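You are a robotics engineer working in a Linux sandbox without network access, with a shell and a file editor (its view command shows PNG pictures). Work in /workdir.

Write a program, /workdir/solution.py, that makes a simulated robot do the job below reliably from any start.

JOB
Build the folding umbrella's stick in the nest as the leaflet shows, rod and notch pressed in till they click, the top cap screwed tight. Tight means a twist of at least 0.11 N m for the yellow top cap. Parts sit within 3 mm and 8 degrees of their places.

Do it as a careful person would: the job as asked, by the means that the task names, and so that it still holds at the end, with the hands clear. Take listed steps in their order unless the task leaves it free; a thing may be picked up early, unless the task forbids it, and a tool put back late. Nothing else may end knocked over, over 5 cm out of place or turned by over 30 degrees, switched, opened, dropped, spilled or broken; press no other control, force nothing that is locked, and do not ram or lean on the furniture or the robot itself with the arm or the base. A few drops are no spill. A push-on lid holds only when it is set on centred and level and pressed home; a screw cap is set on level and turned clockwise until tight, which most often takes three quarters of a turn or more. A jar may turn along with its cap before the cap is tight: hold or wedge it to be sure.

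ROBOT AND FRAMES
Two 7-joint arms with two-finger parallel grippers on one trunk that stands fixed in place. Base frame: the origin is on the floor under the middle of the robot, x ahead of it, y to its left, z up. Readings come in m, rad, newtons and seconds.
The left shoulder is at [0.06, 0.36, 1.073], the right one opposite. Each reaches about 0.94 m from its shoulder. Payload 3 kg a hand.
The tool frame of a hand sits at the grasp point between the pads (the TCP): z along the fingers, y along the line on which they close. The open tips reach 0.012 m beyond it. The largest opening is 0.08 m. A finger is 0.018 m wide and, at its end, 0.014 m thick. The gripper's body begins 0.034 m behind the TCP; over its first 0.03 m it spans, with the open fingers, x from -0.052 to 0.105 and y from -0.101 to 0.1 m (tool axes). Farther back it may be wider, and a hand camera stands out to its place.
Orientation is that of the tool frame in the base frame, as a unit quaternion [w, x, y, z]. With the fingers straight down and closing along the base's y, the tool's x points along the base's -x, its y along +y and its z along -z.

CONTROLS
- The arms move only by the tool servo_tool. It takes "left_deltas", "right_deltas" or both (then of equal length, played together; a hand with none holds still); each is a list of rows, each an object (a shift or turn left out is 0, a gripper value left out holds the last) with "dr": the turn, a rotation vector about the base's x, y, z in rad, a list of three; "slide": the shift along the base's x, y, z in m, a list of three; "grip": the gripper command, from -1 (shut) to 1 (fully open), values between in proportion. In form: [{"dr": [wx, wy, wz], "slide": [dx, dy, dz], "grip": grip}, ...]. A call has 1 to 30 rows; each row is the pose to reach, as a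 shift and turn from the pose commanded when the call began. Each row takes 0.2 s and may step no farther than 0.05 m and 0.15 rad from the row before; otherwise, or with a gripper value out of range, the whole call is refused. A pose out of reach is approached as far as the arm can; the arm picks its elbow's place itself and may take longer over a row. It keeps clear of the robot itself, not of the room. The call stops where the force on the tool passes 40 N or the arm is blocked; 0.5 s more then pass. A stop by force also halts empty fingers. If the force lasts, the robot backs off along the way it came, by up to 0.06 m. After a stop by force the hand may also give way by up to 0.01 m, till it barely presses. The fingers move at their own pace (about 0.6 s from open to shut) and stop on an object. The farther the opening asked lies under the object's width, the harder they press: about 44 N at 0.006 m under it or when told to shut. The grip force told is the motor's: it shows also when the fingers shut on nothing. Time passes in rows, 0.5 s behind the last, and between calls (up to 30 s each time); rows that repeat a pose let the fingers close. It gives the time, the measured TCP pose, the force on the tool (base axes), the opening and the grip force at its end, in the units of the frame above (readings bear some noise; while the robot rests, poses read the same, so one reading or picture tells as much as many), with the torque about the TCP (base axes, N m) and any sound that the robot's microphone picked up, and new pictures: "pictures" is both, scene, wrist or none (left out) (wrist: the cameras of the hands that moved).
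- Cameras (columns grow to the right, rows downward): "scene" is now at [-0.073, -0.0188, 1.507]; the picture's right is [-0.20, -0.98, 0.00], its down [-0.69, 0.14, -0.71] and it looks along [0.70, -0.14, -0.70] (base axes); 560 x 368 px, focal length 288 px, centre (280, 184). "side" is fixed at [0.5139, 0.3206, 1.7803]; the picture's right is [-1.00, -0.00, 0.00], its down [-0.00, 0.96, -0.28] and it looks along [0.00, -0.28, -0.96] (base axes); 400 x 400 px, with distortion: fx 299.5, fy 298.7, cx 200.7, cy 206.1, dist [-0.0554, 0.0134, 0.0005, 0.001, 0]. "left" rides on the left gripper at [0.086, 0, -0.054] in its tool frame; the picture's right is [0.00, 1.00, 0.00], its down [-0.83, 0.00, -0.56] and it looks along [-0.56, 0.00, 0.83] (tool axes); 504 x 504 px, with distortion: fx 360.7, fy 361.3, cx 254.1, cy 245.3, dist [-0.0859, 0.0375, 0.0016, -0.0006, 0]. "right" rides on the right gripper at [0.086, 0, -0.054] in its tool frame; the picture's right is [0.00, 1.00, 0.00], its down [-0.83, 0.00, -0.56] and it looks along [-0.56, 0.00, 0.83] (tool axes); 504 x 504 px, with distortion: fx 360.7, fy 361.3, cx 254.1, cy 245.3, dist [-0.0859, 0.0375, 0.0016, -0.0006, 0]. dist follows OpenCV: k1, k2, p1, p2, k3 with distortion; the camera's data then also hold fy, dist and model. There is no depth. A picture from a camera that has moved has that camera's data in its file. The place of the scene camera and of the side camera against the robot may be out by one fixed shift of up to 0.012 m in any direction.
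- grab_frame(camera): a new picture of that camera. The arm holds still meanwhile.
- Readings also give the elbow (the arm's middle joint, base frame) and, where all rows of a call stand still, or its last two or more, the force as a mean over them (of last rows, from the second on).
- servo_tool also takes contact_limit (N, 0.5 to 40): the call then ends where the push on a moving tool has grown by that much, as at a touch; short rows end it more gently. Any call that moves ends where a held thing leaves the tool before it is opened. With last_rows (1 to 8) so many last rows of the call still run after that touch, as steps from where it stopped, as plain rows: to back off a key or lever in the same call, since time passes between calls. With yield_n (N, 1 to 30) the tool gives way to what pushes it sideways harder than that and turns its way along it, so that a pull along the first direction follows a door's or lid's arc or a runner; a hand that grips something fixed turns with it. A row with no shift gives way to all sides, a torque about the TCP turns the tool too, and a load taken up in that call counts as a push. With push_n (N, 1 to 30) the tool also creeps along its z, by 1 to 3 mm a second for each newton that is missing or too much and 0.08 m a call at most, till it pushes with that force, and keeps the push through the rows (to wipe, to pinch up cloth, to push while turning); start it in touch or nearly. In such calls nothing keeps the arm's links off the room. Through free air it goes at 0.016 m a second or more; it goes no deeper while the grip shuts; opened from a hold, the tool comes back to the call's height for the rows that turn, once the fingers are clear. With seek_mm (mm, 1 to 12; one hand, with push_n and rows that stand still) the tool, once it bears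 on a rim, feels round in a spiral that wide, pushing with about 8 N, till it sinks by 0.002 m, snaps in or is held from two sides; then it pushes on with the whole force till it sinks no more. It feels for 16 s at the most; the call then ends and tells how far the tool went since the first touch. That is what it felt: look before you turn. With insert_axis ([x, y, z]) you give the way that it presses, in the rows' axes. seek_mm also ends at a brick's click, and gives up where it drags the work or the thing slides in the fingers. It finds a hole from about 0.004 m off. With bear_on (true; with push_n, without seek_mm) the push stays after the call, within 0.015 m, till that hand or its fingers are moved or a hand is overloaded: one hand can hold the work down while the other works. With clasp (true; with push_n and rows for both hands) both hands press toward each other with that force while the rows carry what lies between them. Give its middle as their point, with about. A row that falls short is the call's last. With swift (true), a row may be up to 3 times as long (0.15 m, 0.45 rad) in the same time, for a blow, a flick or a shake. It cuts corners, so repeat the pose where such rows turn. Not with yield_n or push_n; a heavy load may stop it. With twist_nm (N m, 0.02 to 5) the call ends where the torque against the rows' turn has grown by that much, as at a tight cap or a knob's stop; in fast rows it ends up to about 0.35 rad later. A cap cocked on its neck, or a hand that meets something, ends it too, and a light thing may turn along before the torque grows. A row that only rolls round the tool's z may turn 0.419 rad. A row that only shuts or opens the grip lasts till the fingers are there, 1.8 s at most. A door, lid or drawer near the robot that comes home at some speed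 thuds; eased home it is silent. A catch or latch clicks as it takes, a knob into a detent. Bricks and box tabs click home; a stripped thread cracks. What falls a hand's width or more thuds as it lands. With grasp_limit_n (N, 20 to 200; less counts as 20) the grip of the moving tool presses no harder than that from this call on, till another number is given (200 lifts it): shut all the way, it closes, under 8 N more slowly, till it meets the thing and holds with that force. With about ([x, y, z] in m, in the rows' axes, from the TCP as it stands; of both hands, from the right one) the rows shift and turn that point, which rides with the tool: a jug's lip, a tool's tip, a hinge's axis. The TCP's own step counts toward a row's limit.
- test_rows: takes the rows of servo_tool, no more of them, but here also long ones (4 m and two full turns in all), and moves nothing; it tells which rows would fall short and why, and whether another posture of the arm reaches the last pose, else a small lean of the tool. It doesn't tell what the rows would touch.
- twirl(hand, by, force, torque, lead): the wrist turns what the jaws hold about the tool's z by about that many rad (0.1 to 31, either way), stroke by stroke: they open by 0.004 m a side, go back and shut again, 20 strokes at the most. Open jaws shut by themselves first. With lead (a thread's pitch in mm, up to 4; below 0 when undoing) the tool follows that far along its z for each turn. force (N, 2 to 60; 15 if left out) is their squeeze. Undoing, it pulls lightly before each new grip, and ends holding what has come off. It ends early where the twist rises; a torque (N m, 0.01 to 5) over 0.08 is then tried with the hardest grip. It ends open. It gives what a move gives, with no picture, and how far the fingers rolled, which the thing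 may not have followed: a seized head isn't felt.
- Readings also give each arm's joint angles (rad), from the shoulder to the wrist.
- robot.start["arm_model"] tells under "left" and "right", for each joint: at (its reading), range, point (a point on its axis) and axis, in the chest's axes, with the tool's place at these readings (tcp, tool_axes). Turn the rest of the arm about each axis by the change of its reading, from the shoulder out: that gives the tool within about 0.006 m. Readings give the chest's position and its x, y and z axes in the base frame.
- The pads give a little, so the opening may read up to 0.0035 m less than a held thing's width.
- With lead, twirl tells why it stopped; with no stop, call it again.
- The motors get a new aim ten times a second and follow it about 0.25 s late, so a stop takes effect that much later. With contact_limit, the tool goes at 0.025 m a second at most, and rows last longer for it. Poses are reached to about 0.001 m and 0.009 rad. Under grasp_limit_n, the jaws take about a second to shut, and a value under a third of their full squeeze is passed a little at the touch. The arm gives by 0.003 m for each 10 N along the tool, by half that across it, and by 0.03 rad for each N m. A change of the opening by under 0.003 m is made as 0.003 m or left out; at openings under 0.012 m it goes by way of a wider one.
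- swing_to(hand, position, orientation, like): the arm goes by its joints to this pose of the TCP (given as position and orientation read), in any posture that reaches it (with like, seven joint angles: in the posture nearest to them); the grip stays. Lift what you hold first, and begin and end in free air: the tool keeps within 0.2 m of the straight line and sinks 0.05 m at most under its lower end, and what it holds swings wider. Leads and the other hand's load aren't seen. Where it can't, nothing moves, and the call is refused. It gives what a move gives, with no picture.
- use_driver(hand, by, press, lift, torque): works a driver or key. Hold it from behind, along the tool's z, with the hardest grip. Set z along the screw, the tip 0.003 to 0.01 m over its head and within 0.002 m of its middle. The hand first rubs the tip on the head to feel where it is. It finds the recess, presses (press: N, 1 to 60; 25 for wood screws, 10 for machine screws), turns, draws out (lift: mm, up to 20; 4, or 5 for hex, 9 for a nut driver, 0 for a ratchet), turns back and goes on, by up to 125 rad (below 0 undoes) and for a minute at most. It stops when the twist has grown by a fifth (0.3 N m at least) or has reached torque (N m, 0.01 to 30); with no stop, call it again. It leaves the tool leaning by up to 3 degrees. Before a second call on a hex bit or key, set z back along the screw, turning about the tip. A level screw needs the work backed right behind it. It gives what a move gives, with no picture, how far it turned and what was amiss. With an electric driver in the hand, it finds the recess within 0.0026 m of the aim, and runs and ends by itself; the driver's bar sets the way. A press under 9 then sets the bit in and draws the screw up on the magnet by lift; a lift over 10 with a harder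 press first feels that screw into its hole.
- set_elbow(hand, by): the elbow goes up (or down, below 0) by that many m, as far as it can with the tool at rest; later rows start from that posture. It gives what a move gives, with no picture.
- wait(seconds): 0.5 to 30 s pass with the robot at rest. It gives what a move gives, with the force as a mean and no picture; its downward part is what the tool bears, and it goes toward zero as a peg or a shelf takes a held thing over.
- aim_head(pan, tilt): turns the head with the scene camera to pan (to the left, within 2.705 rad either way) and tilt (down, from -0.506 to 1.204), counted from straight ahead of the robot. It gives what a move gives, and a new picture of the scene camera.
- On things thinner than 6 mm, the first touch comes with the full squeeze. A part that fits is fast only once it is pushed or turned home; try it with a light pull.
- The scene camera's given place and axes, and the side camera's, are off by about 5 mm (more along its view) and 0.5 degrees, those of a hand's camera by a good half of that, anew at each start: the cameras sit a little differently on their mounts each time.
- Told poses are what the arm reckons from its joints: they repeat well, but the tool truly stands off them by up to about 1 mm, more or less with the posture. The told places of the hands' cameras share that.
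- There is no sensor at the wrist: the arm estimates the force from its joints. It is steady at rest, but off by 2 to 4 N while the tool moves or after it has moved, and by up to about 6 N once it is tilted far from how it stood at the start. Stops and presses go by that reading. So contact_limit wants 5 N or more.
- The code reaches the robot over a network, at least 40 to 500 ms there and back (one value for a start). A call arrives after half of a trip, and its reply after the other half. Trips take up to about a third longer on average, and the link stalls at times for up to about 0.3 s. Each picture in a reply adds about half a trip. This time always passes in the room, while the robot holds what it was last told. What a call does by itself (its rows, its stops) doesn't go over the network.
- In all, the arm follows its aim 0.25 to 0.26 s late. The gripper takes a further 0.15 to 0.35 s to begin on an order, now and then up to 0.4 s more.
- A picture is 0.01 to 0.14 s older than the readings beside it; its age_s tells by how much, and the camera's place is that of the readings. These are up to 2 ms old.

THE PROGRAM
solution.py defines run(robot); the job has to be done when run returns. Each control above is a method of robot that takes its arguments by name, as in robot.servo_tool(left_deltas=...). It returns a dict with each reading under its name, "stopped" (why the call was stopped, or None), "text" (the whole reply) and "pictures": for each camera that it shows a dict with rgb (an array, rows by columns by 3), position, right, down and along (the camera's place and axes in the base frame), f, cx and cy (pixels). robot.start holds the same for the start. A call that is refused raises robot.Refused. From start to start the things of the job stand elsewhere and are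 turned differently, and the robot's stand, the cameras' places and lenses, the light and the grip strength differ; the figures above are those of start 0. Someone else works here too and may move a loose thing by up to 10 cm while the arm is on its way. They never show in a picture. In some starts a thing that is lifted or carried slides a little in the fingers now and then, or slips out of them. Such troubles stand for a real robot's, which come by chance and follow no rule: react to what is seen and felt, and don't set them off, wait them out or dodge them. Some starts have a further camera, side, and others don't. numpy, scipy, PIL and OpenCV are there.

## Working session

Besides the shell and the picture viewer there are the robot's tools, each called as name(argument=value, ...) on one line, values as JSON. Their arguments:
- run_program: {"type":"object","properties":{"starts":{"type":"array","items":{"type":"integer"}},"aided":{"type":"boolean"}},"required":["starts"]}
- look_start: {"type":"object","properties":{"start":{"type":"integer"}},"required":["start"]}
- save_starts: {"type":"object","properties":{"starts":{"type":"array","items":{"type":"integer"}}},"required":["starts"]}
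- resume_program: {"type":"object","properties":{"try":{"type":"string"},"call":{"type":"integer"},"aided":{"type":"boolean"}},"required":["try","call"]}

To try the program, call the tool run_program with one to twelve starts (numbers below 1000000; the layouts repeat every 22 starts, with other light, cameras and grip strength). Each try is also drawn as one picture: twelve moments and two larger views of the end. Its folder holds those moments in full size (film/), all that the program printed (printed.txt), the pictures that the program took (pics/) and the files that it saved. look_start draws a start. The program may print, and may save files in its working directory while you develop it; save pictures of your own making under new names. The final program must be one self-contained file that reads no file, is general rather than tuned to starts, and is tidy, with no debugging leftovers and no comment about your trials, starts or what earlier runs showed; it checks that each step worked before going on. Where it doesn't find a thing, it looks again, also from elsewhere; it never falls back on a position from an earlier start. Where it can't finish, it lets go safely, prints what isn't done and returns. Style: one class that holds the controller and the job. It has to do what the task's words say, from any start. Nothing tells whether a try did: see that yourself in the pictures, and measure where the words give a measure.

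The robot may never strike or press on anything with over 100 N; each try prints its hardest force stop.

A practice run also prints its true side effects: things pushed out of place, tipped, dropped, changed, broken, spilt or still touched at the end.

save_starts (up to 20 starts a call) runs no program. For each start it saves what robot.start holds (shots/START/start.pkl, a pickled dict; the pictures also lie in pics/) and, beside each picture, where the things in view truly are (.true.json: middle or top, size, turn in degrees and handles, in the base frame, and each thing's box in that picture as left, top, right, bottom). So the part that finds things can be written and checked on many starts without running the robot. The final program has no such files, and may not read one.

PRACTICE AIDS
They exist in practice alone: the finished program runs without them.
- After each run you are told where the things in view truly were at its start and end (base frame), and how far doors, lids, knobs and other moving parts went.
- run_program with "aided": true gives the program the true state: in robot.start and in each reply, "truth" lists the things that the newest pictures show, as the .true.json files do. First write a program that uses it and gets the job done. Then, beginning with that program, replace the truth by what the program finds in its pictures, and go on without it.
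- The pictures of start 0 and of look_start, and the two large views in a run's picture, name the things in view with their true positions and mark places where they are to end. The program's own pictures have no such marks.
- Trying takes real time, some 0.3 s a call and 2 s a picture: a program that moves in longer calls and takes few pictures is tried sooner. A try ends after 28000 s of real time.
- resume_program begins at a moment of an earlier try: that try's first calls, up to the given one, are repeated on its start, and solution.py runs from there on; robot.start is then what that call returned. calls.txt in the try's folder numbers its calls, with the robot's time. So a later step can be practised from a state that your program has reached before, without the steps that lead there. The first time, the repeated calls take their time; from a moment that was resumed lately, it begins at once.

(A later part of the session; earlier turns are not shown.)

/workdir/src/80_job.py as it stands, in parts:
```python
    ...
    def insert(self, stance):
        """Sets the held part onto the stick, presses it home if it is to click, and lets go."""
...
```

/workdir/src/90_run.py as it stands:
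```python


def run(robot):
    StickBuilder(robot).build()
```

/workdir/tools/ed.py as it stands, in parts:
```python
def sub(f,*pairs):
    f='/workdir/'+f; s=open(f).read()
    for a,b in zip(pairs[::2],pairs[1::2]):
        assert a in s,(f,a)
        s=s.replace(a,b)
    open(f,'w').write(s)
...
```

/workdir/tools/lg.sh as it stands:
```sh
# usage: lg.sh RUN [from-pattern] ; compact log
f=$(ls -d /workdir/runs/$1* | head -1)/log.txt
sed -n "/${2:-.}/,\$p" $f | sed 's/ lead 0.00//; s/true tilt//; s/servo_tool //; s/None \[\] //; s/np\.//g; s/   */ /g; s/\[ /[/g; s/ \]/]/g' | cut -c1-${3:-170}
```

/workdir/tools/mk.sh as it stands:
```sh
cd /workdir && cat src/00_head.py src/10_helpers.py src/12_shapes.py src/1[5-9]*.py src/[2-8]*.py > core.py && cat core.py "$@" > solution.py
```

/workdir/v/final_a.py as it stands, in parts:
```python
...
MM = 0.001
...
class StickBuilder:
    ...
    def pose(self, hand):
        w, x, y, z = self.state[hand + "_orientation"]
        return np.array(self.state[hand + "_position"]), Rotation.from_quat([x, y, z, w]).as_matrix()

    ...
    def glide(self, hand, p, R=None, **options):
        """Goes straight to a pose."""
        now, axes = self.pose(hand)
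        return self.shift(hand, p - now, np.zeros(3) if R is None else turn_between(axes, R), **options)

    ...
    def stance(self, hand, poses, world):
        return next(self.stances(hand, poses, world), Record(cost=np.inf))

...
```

resume_program(try="041_start38", call=256)

```text
start 38: the program ran to its end; ended at 450 s after 0 calls; force stops 1, the hardest at 40 N; side effects: none; picture: runs/050_start38/film.png
truly, at the start (base frame, m): yellow handle middle [0.757, -0.062, 0.743], turned -71.0 degrees; silver tube middle [0.695, -0.051, 0.784], turned -82.0 degrees; black tube middle [0.704, -0.111, 0.787], turned -82.0 degrees; blue runner middle [0.66, -0.225, 0.738], turned -10.0 degrees; white rosette middle [0.627, -0.122, 0.744], turned -82.0 degrees; thin inner rod middle [0.686, 0.008, 0.792], turned -82.0 degrees; grey notch middle [0.519, -0.223, 0.735], turned 172.0 degrees; yellow top cap middle [0.548, -0.074, 0.728], turned -87.0 degrees; handle nest middle [0.67, 0.13, 0.736], turned -90.0 degrees; spare end of the long tie wire middle [0.776, 0.086, 0.72], turned 91.0 degrees; single notch middle [0.855, 0.12, 0.726], turned -90.0 degrees; single notch middle [0.855, 0.075, 0.726], turned -75.0 degrees; stretcher middle [0.778, 0.289, 0.721], turned to 0.0 degrees (shut 0.0, open 165.0); single notch middle [0.855, 0.03, 0.726], turned -60.0 degrees; stick parts board middle [0.66, -0.087, 0.737], turned -82.0 degrees; single runner middle [0.9, 0.12, 0.742], turned -90.0 degrees
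truly, at the end (base frame, m): yellow handle middle [0.67, 0.13, 0.761], turned 180.0 degrees; silver tube middle [0.669, 0.131, 0.836], turned -100.0 degrees; black tube middle [0.67, 0.131, 0.846], turned -64.0 degrees; blue runner middle [0.669, 0.131, 0.815], turned 117.0 degrees; white rosette middle [0.671, 0.13, 0.911], turned -82.0 degrees; grey notch middle [0.67, 0.131, 0.906], turned 173.0 degrees; yellow top cap middle [0.67, 0.131, 0.925], turned -98.0 degrees; handle nest middle [0.67, 0.13, 0.736], turned -90.0 degrees; spare end of the long tie wire middle [0.775, 0.121, 0.72], turned to 0.0 degrees (shut -130.0, open 130.0); spare end of the long tie wire middle [0.775, 0.104, 0.72], turned to 0.0 degrees (shut -130.0, open 130.0); spare end of the long tie wire middle [0.795, 0.121, 0.72], turned to 0.0 degrees (shut -130.0, open 130.0); spare end of the long tie wire middle [0.795, 0.104, 0.72], turned to 0.0 degrees (shut -130.0, open 130.0); spare end of the long tie wire middle [0.796, 0.086, 0.72], turned 91.0 degrees; spare end of the long tie wire middle [0.815, 0.121, 0.72], turned to 0.0 degrees (shut -130.0, open 130.0); spare end of the long tie wire middle [0.815, 0.104, 0.72], turned to 0.0 degrees (shut -130.0, open 130.0); single notch middle [0.855, 0.12, 0.726], turned -90.0 degrees
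truly, parts that move: stretcher turns from 0 (shut) to 165 (open) degrees: 0 at the start, 0 to 0 on the way, 0 at the end; spare end of the long tie wire turns from -130 (shut) to 130 (open) degrees: 0 at the start, 0 to 0 on the way, 0 at the end; spare end of the long tie wire turns from -130 (shut) to 130 (open) degrees: 0 at the start, 0 to 0 on the way, 0 at the end; spare end of the long tie wire turns from -130 (shut) to 130 (open) degrees: 0 at the start, 0 to 0 on the way, 0 at the end; spare end of the long tie wire turns from -130 (shut) to 130 (open) degrees: 0 at the start, 0 to 0 on the way, 0 at the end; spare end of the long tie wire turns from -130 (shut) to 130 (open) degrees: 0 at the start, 0 to 0 on the way, 0 at the end; spare end of the long tie wire turns from -130 (shut) to 130 (open) degrees: 0 at the start, 0 to 0 on the way, 0 at the end; handle of the blue end nippers turns from 0 (shut) to 15 (open) degrees: 15 at the start, 15 to 15 on the way, 15 at the end
None ['left_position: [0.6704, 0.1307, 0.9287]', 'left_ft_force: [0.6, 1.5, 0.7]', 'right_position: [0.7082, 0.0241, 0.9796]', 'right_ft_force: [-2.4, -2.2, 2.8]', 'chest position: [-0.0002, 0.0001, 1.0731]', 'stops so far: 1, the hardest at 40 N']
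```

resume_program(try="041_start38", call=242)

```text
start 38: the program ran to its end; ended at 427 s after 0 calls; force stops 1, the hardest at 40 N; side effects: stick cap is still touched; picture: runs/051_start38/film.png
truly, at the start (base frame, m): yellow handle middle [0.757, -0.062, 0.743], turned -71.0 degrees; silver tube middle [0.695, -0.051, 0.784], turned -82.0 degrees; black tube middle [0.704, -0.111, 0.787], turned -82.0 degrees; blue runner middle [0.66, -0.225, 0.738], turned -10.0 degrees; white rosette middle [0.627, -0.122, 0.744], turned -82.0 degrees; thin inner rod middle [0.686, 0.008, 0.792], turned -82.0 degrees; grey notch middle [0.519, -0.223, 0.735], turned 172.0 degrees; yellow top cap middle [0.548, -0.074, 0.728], turned -87.0 degrees; handle nest middle [0.67, 0.13, 0.736], turned -90.0 degrees; spare end of the long tie wire middle [0.776, 0.086, 0.72], turned 91.0 degrees; single notch middle [0.855, 0.12, 0.726], turned -90.0 degrees; single notch middle [0.855, 0.075, 0.726], turned -75.0 degrees; stretcher middle [0.778, 0.289, 0.721], turned to 0.0 degrees (shut 0.0, open 165.0); single notch middle [0.855, 0.03, 0.726], turned -60.0 degrees; stick parts board middle [0.66, -0.087, 0.737], turned -82.0 degrees; single runner middle [0.9, 0.12, 0.742], turned -90.0 degrees
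truly, at the end (base frame, m): yellow handle middle [0.67, 0.13, 0.761], turned -180.0 degrees; black tube middle [0.67, 0.13, 0.846], turned -64.0 degrees; blue runner middle [0.67, 0.13, 0.816], turned 118.0 degrees; white rosette middle [0.671, 0.13, 0.911], turned -82.0 degrees; grey notch middle [0.67, 0.13, 0.906], turned 173.0 degrees; stick parts board middle [0.66, -0.087, 0.737], turned -82.0 degrees; handle nest middle [0.67, 0.13, 0.736], turned -90.0 degrees; handle of the blue end nippers middle [0.804, -0.143, 0.725], turned to 15.0 degrees (shut 0.0, open 15.0); blue end nippers middle [0.822, -0.15, 0.725], turned -118.0 degrees; spare end of the long tie wire middle [0.775, 0.104, 0.72], turned to 0.0 degrees (shut -130.0, open 130.0); spare end of the long tie wire middle [0.796, 0.086, 0.72], turned 91.0 degrees; spare end of the long tie wire middle [0.775, 0.121, 0.72], turned to 0.0 degrees (shut -130.0, open 130.0); spare end of the long tie wire middle [0.795, 0.104, 0.72], turned to 0.0 degrees (shut -130.0, open 130.0); spare end of the long tie wire middle [0.795, 0.121, 0.72], turned to 0.0 degrees (shut -130.0, open 130.0); spare end of the long tie wire middle [0.815, 0.104, 0.72], turned to 0.0 degrees (shut -130.0, open 130.0); single notch middle [0.855, 0.03, 0.726], turned -60.0 degrees
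truly, parts that move: stretcher turns from 0 (shut) to 165 (open) degrees: 0 at the start, 0 to 0 on the way, 0 at the end; spare end of the long tie wire turns from -130 (shut) to 130 (open) degrees: 0 at the start, 0 to 0 on the way, 0 at the end; spare end of the long tie wire turns from -130 (shut) to 130 (open) degrees: 0 at the start, 0 to 0 on the way, 0 at the end; spare end of the long tie wire turns from -130 (shut) to 130 (open) degrees: 0 at the start, 0 to 0 on the way, 0 at the end; spare end of the long tie wire turns from -130 (shut) to 130 (open) degrees: 0 at the start, 0 to 0 on the way, 0 at the end; spare end of the long tie wire turns from -130 (shut) to 130 (open) degrees: 0 at the start, 0 to 0 on the way, 0 at the end; spare end of the long tie wire turns from -130 (shut) to 130 (open) degrees: 0 at the start, 0 to 0 on the way, 0 at the end; handle of the blue end nippers turns from 0 (shut) to 15 (open) degrees: 15 at the start, 15 to 15 on the way, 15 at the end
None ['left_position: [0.5486, -0.0735, 0.7324]', 'left_ft_force: [0.6, 0.6, 0.5]', 'right_position: [0.4397, -0.4198, 1.0996]', 'right_ft_force: [-2.0, -0.3, -1.5]', 'chest position: [-0.0002, 0.0001, 1.0731]', 'stops so far: 1, the hardest at 40 N']
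```

resume_program(try="041_start38", call=241)

```text
start 38: the program ran to its end; ended at 425 s after 0 calls; force stops 1, the hardest at 40 N; side effects: none; picture: runs/052_start38/film.png
truly, at the start (base frame, m): yellow handle middle [0.757, -0.062, 0.743], turned -71.0 degrees; silver tube middle [0.695, -0.051, 0.784], turned -82.0 degrees; black tube middle [0.704, -0.111, 0.787], turned -82.0 degrees; blue runner middle [0.66, -0.225, 0.738], turned -10.0 degrees; white rosette middle [0.627, -0.122, 0.744], turned -82.0 degrees; thin inner rod middle [0.686, 0.008, 0.792], turned -82.0 degrees; grey notch middle [0.519, -0.223, 0.735], turned 172.0 degrees; yellow top cap middle [0.548, -0.074, 0.728], turned -87.0 degrees; handle nest middle [0.67, 0.13, 0.736], turned -90.0 degrees; spare end of the long tie wire middle [0.776, 0.086, 0.72], turned 91.0 degrees; single notch middle [0.855, 0.12, 0.726], turned -90.0 degrees; single notch middle [0.855, 0.075, 0.726], turned -75.0 degrees; stretcher middle [0.778, 0.289, 0.721], turned to 0.0 degrees (shut 0.0, open 165.0); single notch middle [0.855, 0.03, 0.726], turned -60.0 degrees; stick parts board middle [0.66, -0.087, 0.737], turned -82.0 degrees; single runner middle [0.9, 0.12, 0.742], turned -90.0 degrees
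truly, at the end (base frame, m): yellow handle middle [0.67, 0.13, 0.761], turned -180.0 degrees; black tube middle [0.67, 0.13, 0.846], turned -64.0 degrees; blue runner middle [0.67, 0.13, 0.816], turned 118.0 degrees; white rosette middle [0.671, 0.13, 0.911], turned -82.0 degrees; grey notch middle [0.67, 0.13, 0.906], turned 173.0 degrees; stick parts board middle [0.66, -0.087, 0.737], turned -82.0 degrees; handle nest middle [0.67, 0.13, 0.736], turned -90.0 degrees; handle of the blue end nippers middle [0.804, -0.143, 0.725], turned to 15.0 degrees (shut 0.0, open 15.0); blue end nippers middle [0.822, -0.15, 0.725], turned -118.0 degrees; spare end of the long tie wire middle [0.775, 0.104, 0.72], turned to 0.0 degrees (shut -130.0, open 130.0); spare end of the long tie wire middle [0.796, 0.086, 0.72], turned 91.0 degrees; spare end of the long tie wire middle [0.775, 0.121, 0.72], turned to 0.0 degrees (shut -130.0, open 130.0); spare end of the long tie wire middle [0.795, 0.104, 0.72], turned to 0.0 degrees (shut -130.0, open 130.0); spare end of the long tie wire middle [0.795, 0.121, 0.72], turned to 0.0 degrees (shut -130.0, open 130.0); spare end of the long tie wire middle [0.815, 0.104, 0.72], turned to 0.0 degrees (shut -130.0, open 130.0); single notch middle [0.855, 0.03, 0.726], turned -60.0 degrees
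truly, parts that move: stretcher turns from 0 (shut) to 165 (open) degrees: 0 at the start, 0 to 0 on the way, 0 at the end; spare end of the long tie wire turns from -130 (shut) to 130 (open) degrees: 0 at the start, 0 to 0 on the way, 0 at the end; spare end of the long tie wire turns from -130 (shut) to 130 (open) degrees: 0 at the start, 0 to 0 on the way, 0 at the end; spare end of the long tie wire turns from -130 (shut) to 130 (open) degrees: 0 at the start, 0 to 0 on the way, 0 at the end; spare end of the long tie wire turns from -130 (shut) to 130 (open) degrees: 0 at the start, 0 to 0 on the way, 0 at the end; spare end of the long tie wire turns from -130 (shut) to 130 (open) degrees: 0 at the start, 0 to 0 on the way, 0 at the end; spare end of the long tie wire turns from -130 (shut) to 130 (open) degrees: 0 at the start, 0 to 0 on the way, 0 at the end; handle of the blue end nippers turns from 0 (shut) to 15 (open) degrees: 15 at the start, 15 to 15 on the way, 15 at the end
stopped in row 3 (left hand): the force on the tool passed its limit at 40 N (the readings are from after the stop); the commanded pose is now the measured one ['left_position: [0.5486, -0.0735, 0.7324]', 'left_ft_force: [0.5, 0.8, 0.7]', 'right_position: [0.4398, -0.4199, 1.0997]', 'right_ft_force: [-1.9, -0.4, -1.5]', 'chest position: [-0.0001, 0.0001, 1.0731]', 'stops so far: 1, the hardest at 40 N', 'stopped in row 3 (left hand): the force on the tool passed its limit at 40 N (the readings are from after the stop); the commanded pose is now the measured one']
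```

resume_program(try="041_start41", call=234)

```text
start 41: the program ran to its end; ended at 479 s after 0 calls; force stops 1, the hardest at 40 N; side effects: none; picture: runs/053_start41/film.png
truly, at the start (base frame, m): yellow handle middle [0.601, -0.375, 0.736], turned 174.0 degrees; silver tube middle [0.682, -0.168, 0.784], turned -89.0 degrees; black tube middle [0.682, -0.228, 0.787], turned -89.0 degrees; blue runner middle [0.738, -0.271, 0.733], turned 178.0 degrees; white rosette middle [0.604, -0.229, 0.744], turned -89.0 degrees; thin inner rod middle [0.681, -0.108, 0.792], turned -89.0 degrees; grey notch middle [0.728, -0.1, 0.736], turned 69.0 degrees; yellow top cap middle [0.525, -0.125, 0.728], turned 84.0 degrees; stick leaflet middle [0.63, 0.348, 0.853], turned -86.0 degrees; handle nest middle [0.67, 0.03, 0.736], turned -90.0 degrees; stick parts board middle [0.642, -0.199, 0.737], turned -89.0 degrees; stretcher middle [0.778, 0.189, 0.721], turned to 0.0 degrees (shut 0.0, open 165.0); stretcher middle [0.796, 0.185, 0.721], turned to 0.0 degrees (shut 0.0, open 165.0); stretcher middle [0.812, 0.181, 0.721], turned to 0.0 degrees (shut 0.0, open 165.0); stretcher middle [0.83, 0.189, 0.721], turned to 0.0 degrees (shut 0.0, open 165.0); handle of the blue end nippers middle [0.804, -0.243, 0.725], turned to 15.0 degrees (shut 0.0, open 15.0)
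truly, at the end (base frame, m): yellow handle middle [0.671, 0.03, 0.761], turned -91.0 degrees; silver tube middle [0.671, 0.03, 0.836], turned -75.0 degrees; black tube middle [0.671, 0.03, 0.846], turned -75.0 degrees; blue runner middle [0.671, 0.03, 0.816], turned -91.0 degrees; white rosette middle [0.672, 0.03, 0.911], turned -120.0 degrees; thin inner rod middle [0.671, 0.03, 0.822], turned -74.0 degrees; grey notch middle [0.671, 0.03, 0.906], turned 107.0 degrees; yellow top cap middle [0.525, -0.125, 0.728], turned 84.0 degrees; stick parts board middle [0.642, -0.199, 0.737], turned -89.0 degrees; handle nest middle [0.67, 0.03, 0.736], turned -90.0 degrees; handle of the blue end nippers middle [0.804, -0.243, 0.725], turned to 15.0 degrees (shut 0.0, open 15.0); blue end nippers middle [0.822, -0.25, 0.725], turned -118.0 degrees; single notch middle [0.855, -0.07, 0.726], turned -60.0 degrees; single notch middle [0.855, -0.025, 0.726], turned -75.0 degrees; stick leaflet middle [0.63, 0.348, 0.853], turned -86.0 degrees; single notch middle [0.855, 0.02, 0.726], turned -90.0 degrees
truly, parts that move: stretcher turns from 0 (shut) to 165 (open) degrees: 0 at the start, 0 to 0 on the way, 0 at the end; stretcher turns from 0 (shut) to 165 (open) degrees: 0 at the start, 0 to 0 on the way, 0 at the end; stretcher turns from 0 (shut) to 165 (open) degrees: 0 at the start, 0 to 0 on the way, 0 at the end; stretcher turns from 0 (shut) to 165 (open) degrees: 0 at the start, 0 to 0 on the way, 0 at the end; handle of the blue end nippers turns from 0 (shut) to 15 (open) degrees: 15 at the start, 15 to 15 on the way, 15 at the end
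stopped in row 3 (right hand): the force on the tool passed its limit at 40 N (the readings are from after the stop); the commanded pose is now the measured one ['left_position: [0.44, 0.4203, 1.1003]', 'left_ft_force: [0.6, -0.5, 0.4]', 'right_position: [0.5247, -0.1249, 0.732]', 'right_ft_force: [-1.6, 0.3, 0.0]', 'chest position: [0.0001, 0.0001, 1.0729]', 'stops so far: 1, the hardest at 40 N', 'stopped in row 3 (right hand): the force on the tool passed its limit at 40 N (the readings are from after the stop); the commanded pose is now the measured one']
```

```bash
cd /workdir && sed -n 14,62p v/final_a.py && grep -n "contact_limit" src/*.py && cat tools/ed.py
```

```text
import cv2
import numpy as np
from scipy.spatial.distance import cdist
from scipy.spatial.transform import Rotation

MM = 0.001
X, Y, Z = np.eye(3)
OTHER = {"left": "right", "right": "left"}
SIDE = {"left": 1.0, "right": -1.0}
WIDE_OPEN = 0.08
SAFE_HEIGHT = 0.99  # the hands stay above this till the bench has been seen
SPARE_OPENING = 0.010  # the fingers pass a part with this much more than its width
APPROACH = 0.05  # a hand takes its last look from this far over a part
HOVER = 0.014  # a part is lined up this far over the one that it goes onto
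CAP_GRIP = 0.014  # height of the turning hand's TCP over the cap's foot
SKIRT_GRIP = 0.003  # the middle of the holding hand's pads is this far under the notch's foot
TWIRL_OPENING = 0.04  # the fingers open this far between strokes on the cap
PITCH = 0.0008  # of the cap's thread
THREAD = 0.0032  # the cap comes down this far as it is screwed on
SKIRT_WIDTH = 0.0196  # of the notch, where it is held against the cap's turning
TIGHT = 0.16  # the twist that the cap has to withstand, N m
CAP_SQUEEZE = 25  # N; with this the fingers slide round a tight cap before they can harm its thread
USUAL_LIGHT = 0.1  # the median of a well exposed picture, as a share of white
OVERVIEW = {"left": [(0.58, 0.02), (0.66, 0.24)], "right": [(0.72, -0.08), (0.56, -0.18), (0.68, -0.32)]}

# Boxes round the hand in tool axes: x, y and z from and to, then the room to keep round each.
# A finger's y counts from the face of its pad.
FINGER_BOXES = MM * np.array([(-9, 9, 0, 14.5, -5, 12, 0.5),
                              (-10, 10, 8, 20, -14, -5, 2),
                              (-10.5, 10.5, 12, 26.5, -34, -14, 2)])
HAND_BOXES = MM * np.array([(-20, 20, -103, 103, -56, -34, 4),
                            (-30, 30, -104, 104, -100, -56, 4),
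                            (-52, -26, -18, 18, -78, -43, 4),
                            (68, 106, -16, 16, -80, -46, 4),
                            (25, 72, -7, 7, -100, -68, 4),
                            (-45, 45, -90, 90, -156, -100, 4)])
FINGER_TIP = 0.012
PAD_MIDDLE = np.array([0.0, 0.0, 3.5 * MM])
JOINT_LEVER = np.array([1.0, 1.0, 0.8, 0.8, 0.5, 0.5, 0.3])  # how much each joint's turn moves the hand


def unit(v):
    return v / np.linalg.norm(v, axis=-1, keepdims=True)


def turn(rotvec):
    """Rotation matrices for rotation vectors."""
    return Rotation.from_rotvec(np.array(rotvec, float)).as_matrix()

src/80_job.py:38:        self.glide(hand, place - beyond * Z, stance.R, contact_limit=6 if beyond else 8)
src/80_job.py:75:        self.glide(hand, stance.p - 0.5 * MM * Z, stance.R, step=0.005, contact_limit=6)
src/80_job.py:162:            self.bring_foot(hand, offset + height * Z, contact_limit=8)
src/80_job.py:166:        self.shift(hand, (level - beyond - self.in_hand(hand).p[2]) * Z, step=0.005, contact_limit=8)
src/80_job.py:186:        self.bring_foot(hand, HOVER * Z, contact_limit=6)
src/80_job.py:290:                self.shift(hand, (self.bench - self.pose(hand)[0][2]) * Z, step=0.01, contact_limit=6)
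def sub(f,*pairs):
    f='/workdir/'+f; s=open(f).read()
    for a,b in zip(pairs[::2],pairs[1::2]):
        assert a in s,(f,a)
        s=s.replace(a,b)
    open(f,'w').write(s)
def cut(f,start,end,new):
    f='/workdir/'+f; s=open(f).read(); a=s.index(start); b=s.index(end,a) if end else len(s)
    open(f,'w').write(s[:a]+new+s[b:])
```

```bash
cd /workdir && for s in 38 41; do sh tools/lg.sh 044_start$s . 330 | grep -A4 "reach_for cap\|reach_for rosette" | grep -v "fit\|^--" | head -9; done
cat > solution.py <<'EOF'
import numpy as np
def run(robot):
    s = robot.start
    hand = min(("left", "right"), key=lambda h: s[h + "_position"][2])
    def shift(dz, step, **k):
        n = int(np.clip(np.ceil(abs(dz) / step), 1, 29))
        rows = [{"slide": [0, 0, dz * (i + 1) / n]} for i in range(n)]
        return robot.servo_tool(**{hand + "_deltas": rows + rows[-1:]}, **k)
    def tell(tag, r):
        print(tag, r["stopped"], r[hand + "_position"], r[hand + "_ft_force"], r[hand + "_opening"], [l for l in r["text"].split("\n") if "so far" in l])
    tell("start", s); r = s
    for step in (.02, .003, .002, .0015):
        for goal in (.731, .730, .729):
            r = shift(goal - r[hand + "_position"][2], step, contact_limit=6); tell(f"{step} {goal}", {**r, "stopped": r["stopped"] and r["stopped"][27:]} if goal == .729 else {**r, "stopped": r["stopped"] and r["stopped"][27:75]})
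            r = shift(.03, .02)
EOF
```

```text
205 381 reach_for rosette
211 389 . left [627.5 -122.5 747.7] F [1. 1.1 1.8] open 47.5
213 393 insert
216 398 . left [671.1 130.4 941.2] F [-0.4 0.7 1.6] open 36.5
237 434 reach_for cap
243 445 . left stopped in row 3 (left hand): the force on the tool changed by as much as was asked; the commanded pose now lies on the row's line, as far along as the tool got [] [548.7 -73.4 732.3] F [0.1 0.9 1.3] open 34.6
245 448 insert
248 454 . left [671.1 130.2 947.] F [0.9 -0.6 1.] open 24.0
273 498 reach_for cap
211 444 reach_for rosette
217 454 . right [604.4 -229.4 747.7] F [-0.9 0.1 -0.2] open 47.7
219 458 insert
222 464 . right [670. 30.4 940.4] F [-0.6 -0.8 1.9] open 36.7
245 504 reach_for cap
250 515 . right [524.6 -125.3 731.8] F [-0.6 -0.1 1.3] open 34.7
252 518 insert
255 525 . right [670.6 31.6 947.3] F [-1. 1. 0.4] open 23.8
285 594 reach_for cap
```

resume_program(try="041_start38", call=240)

```text
start 38: the program ran to its end; ended at 480 s after 24 calls; force stops 1, the hardest at 40 N; side effects: none; picture: runs/054_start38/film.png
truly, at the start (base frame, m): yellow handle middle [0.757, -0.062, 0.743], turned -71.0 degrees; silver tube middle [0.695, -0.051, 0.784], turned -82.0 degrees; black tube middle [0.704, -0.111, 0.787], turned -82.0 degrees; blue runner middle [0.66, -0.225, 0.738], turned -10.0 degrees; white rosette middle [0.627, -0.122, 0.744], turned -82.0 degrees; thin inner rod middle [0.686, 0.008, 0.792], turned -82.0 degrees; grey notch middle [0.519, -0.223, 0.735], turned 172.0 degrees; yellow top cap middle [0.548, -0.074, 0.728], turned -87.0 degrees; handle nest middle [0.67, 0.13, 0.736], turned -90.0 degrees; spare end of the long tie wire middle [0.776, 0.086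, 0.72], turned 91.0 degrees; single notch middle [0.855, 0.12, 0.726], turned -90.0 degrees; single notch middle [0.855, 0.075, 0.726], turned -75.0 degrees; stretcher middle [0.778, 0.289, 0.721], turned to 0.0 degrees (shut 0.0, open 165.0); single notch middle [0.855, 0.03, 0.726], turned -60.0 degrees; stick parts board middle [0.66, -0.087, 0.737], turned -82.0 degrees; single runner middle [0.9, 0.12, 0.742], turned -90.0 degrees
truly, at the end (base frame, m): yellow handle middle [0.67, 0.13, 0.761], turned -180.0 degrees; black tube middle [0.67, 0.13, 0.846], turned -64.0 degrees; blue runner middle [0.67, 0.13, 0.816], turned 118.0 degrees; white rosette middle [0.671, 0.13, 0.911], turned -82.0 degrees; grey notch middle [0.67, 0.13, 0.906], turned 173.0 degrees; yellow top cap middle [0.548, -0.074, 0.728], turned -87.0 degrees; stick parts board middle [0.66, -0.087, 0.737], turned -82.0 degrees; handle nest middle [0.67, 0.13, 0.736], turned -90.0 degrees; handle of the blue end nippers middle [0.804, -0.143, 0.725], turned to 15.0 degrees (shut 0.0, open 15.0); blue end nippers middle [0.822, -0.15, 0.725], turned -118.0 degrees; spare end of the long tie wire middle [0.775, 0.104, 0.72], turned to 0.0 degrees (shut -130.0, open 130.0); spare end of the long tie wire middle [0.796, 0.086, 0.72], turned 91.0 degrees; spare end of the long tie wire middle [0.775, 0.121, 0.72], turned to 0.0 degrees (shut -130.0, open 130.0); spare end of the long tie wire middle [0.795, 0.104, 0.72], turned to 0.0 degrees (shut -130.0, open 130.0); spare end of the long tie wire middle [0.795, 0.121, 0.72], turned to 0.0 degrees (shut -130.0, open 130.0); spare end of the long tie wire middle [0.815, 0.104, 0.72], turned to 0.0 degrees (shut -130.0, open 130.0)
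truly, parts that move: stretcher turns from 0 (shut) to 165 (open) degrees: 0 at the start, 0 to 0 on the way, 0 at the end; spare end of the long tie wire turns from -130 (shut) to 130 (open) degrees: 0 at the start, 0 to 0 on the way, 0 at the end; spare end of the long tie wire turns from -130 (shut) to 130 (open) degrees: 0 at the start, 0 to 0 on the way, 0 at the end; spare end of the long tie wire turns from -130 (shut) to 130 (open) degrees: 0 at the start, 0 to 0 on the way, 0 at the end; spare end of the long tie wire turns from -130 (shut) to 130 (open) degrees: 0 at the start, 0 to 0 on the way, 0 at the end; spare end of the long tie wire turns from -130 (shut) to 130 (open) degrees: 0 at the start, 0 to 0 on the way, 0 at the end; spare end of the long tie wire turns from -130 (shut) to 130 (open) degrees: 0 at the start, 0 to 0 on the way, 0 at the end; handle of the blue end nippers turns from 0 (shut) to 15 (open) degrees: 15 at the start, 15 to 15 on the way, 15 at the end
start None [0.5479, -0.0733, 0.7628] [-0.2, 0.5, 1.3] 0.0346 []
0.02 0.731 None [0.5482, -0.0737, 0.7323] [-1.5, 2.1, 5.2] 0.0343 []
0.02 0.73 ): the force on the tool changed by as much as w [0.5485, -0.0735, 0.7326] [0.3, 0.3, 1.2] 0.0346 []
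0.02 0.729 ): the force on the tool passed its limit at 40 N (the readings are from after the stop); the commanded pose is now the measured one [0.5486, -0.0733, 0.7325] [0.7, 0.9, 2.0] 0.0346 ['stops so far: 1, the hardest at 40 N']
0.003 0.731 None [0.5491, -0.0741, 0.7324] [0.5, 0.7, 5.0] 0.0346 ['stops so far: 1, the hardest at 40 N']
0.003 0.73 d): the force on the tool changed by as much as  [0.5491, -0.0735, 0.7327] [1.2, 1.1, 1.2] 0.0346 ['stops so far: 1, the hardest at 40 N']
0.003 0.729 d): the force on the tool changed by as much as was asked; the commanded pose now lies on the row's line, as far along as the tool got [0.5494, -0.0737, 0.7326] [0.9, 0.4, 2.1] 0.0346 ['stops so far: 1, the hardest at 40 N']
0.002 0.731 d): the force on the tool changed by as much as  [0.5494, -0.0739, 0.7324] [-0.2, 1.0, 2.4] 0.0346 ['stops so far: 1, the hardest at 40 N']
0.002 0.73 d): the force on the tool changed by as much as  [0.5496, -0.0739, 0.7324] [0.9, 0.5, 1.5] 0.0346 ['stops so far: 1, the hardest at 40 N']
0.002 0.729 d): the force on the tool changed by as much as was asked; the commanded pose now lies on the row's line, as far along as the tool got [0.5497, -0.0739, 0.7324] [-0.2, 0.7, 2.2] 0.0346 ['stops so far: 1, the hardest at 40 N']
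0.0015 0.731 None [0.5501, -0.0738, 0.7323] [-0.8, 1.3, 4.7] 0.0346 ['stops so far: 1, the hardest at 40 N']
0.0015 0.73 d): the force on the tool changed by as much as  [0.5499, -0.0742, 0.7326] [0.8, 1.8, 1.8] 0.0346 ['stops so far: 1, the hardest at 40 N']
0.0015 0.729 d): the force on the tool changed by as much as was asked; the commanded pose now lies on the row's line, as far along as the tool got [0.5495, -0.0744, 0.7325] [-0.7, -0.1, 1.6] 0.0346 ['stops so far: 1, the hardest at 40 N']
```

```bash
cd /workdir && python - <<'EOF'
import sys; sys.path.insert(0,'tools')
from ed import sub
sub('src/00_head.py', 'HOVER = 0.014', 'FEEL_STEP = 0.002  # rows that end on the bench are this short, so that the touch is gentle\nHOVER = 0.014')
sub('src/80_job.py',
    '        self.glide(hand, place - beyond * Z, stance.R, contact_limit=6 if beyond else 8)\n',
    '        care = dict(step=FEEL_STEP, contact_limit=6) if beyond else dict(contact_limit=8)\n        self.glide(hand, place - beyond * Z, stance.R, **care)\n',
    'stance.p - 0.5 * MM * Z, stance.R, step=0.005, contact_limit=6)', 'stance.p - 0.5 * MM * Z, stance.R, step=FEEL_STEP, contact_limit=6)',
    '(self.bench - self.pose(hand)[0][2]) * Z, step=0.01, contact_limit=6)', '(self.bench - self.pose(hand)[0][2]) * Z, step=FEEL_STEP, contact_limit=6)')
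EOF
sh tools/mk.sh src/90_run.py && diff v/final_a.py solution.py; cp solution.py v/final_b.py; md5sum solution.py; awk 'length>120' solution.py | wc -l; python -c "import solution"; sed -n 1,14p solution.py
```

```text
26a27
> FEEL_STEP = 0.002  # rows that end on the bench are this short, so that the touch is gentle
1423c1424,1425
<         self.glide(hand, place - beyond * Z, stance.R, contact_limit=6 if beyond else 8)
---
>         care = dict(step=FEEL_STEP, contact_limit=6) if beyond else dict(contact_limit=8)
>         self.glide(hand, place - beyond * Z, stance.R, **care)
1460c1462
<         self.glide(hand, stance.p - 0.5 * MM * Z, stance.R, step=0.005, contact_limit=6)
---
>         self.glide(hand, stance.p - 0.5 * MM * Z, stance.R, step=FEEL_STEP, contact_limit=6)
1675c1677
<                 self.shift(hand, (self.bench - self.pose(hand)[0][2]) * Z, step=0.01, contact_limit=6)
---
>                 self.shift(hand, (self.bench - self.pose(hand)[0][2]) * Z, step=FEEL_STEP, contact_limit=6)
5e8ff52a5f1025f7cfe327e706916bbc  solution.py
0
"""Builds the folding umbrella's stick in its nest, in the order of the leaflet.

Every part is a solid of revolution. It is found by its colour, and its pose is measured by laying
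its outline over the edges in the hand cameras' pictures. Grasps, views and paths are chosen with a
model of the arms and of what stands on the bench. While one hand holds a part over the stick, the
other looks on from the side; at the end it holds the notch while the cap is screwed on.

Lengths are in m and angles in rad, but the tables of shapes are in mm.
"""
import contextlib
import itertools
from types import SimpleNamespace as Record

import cv2
```

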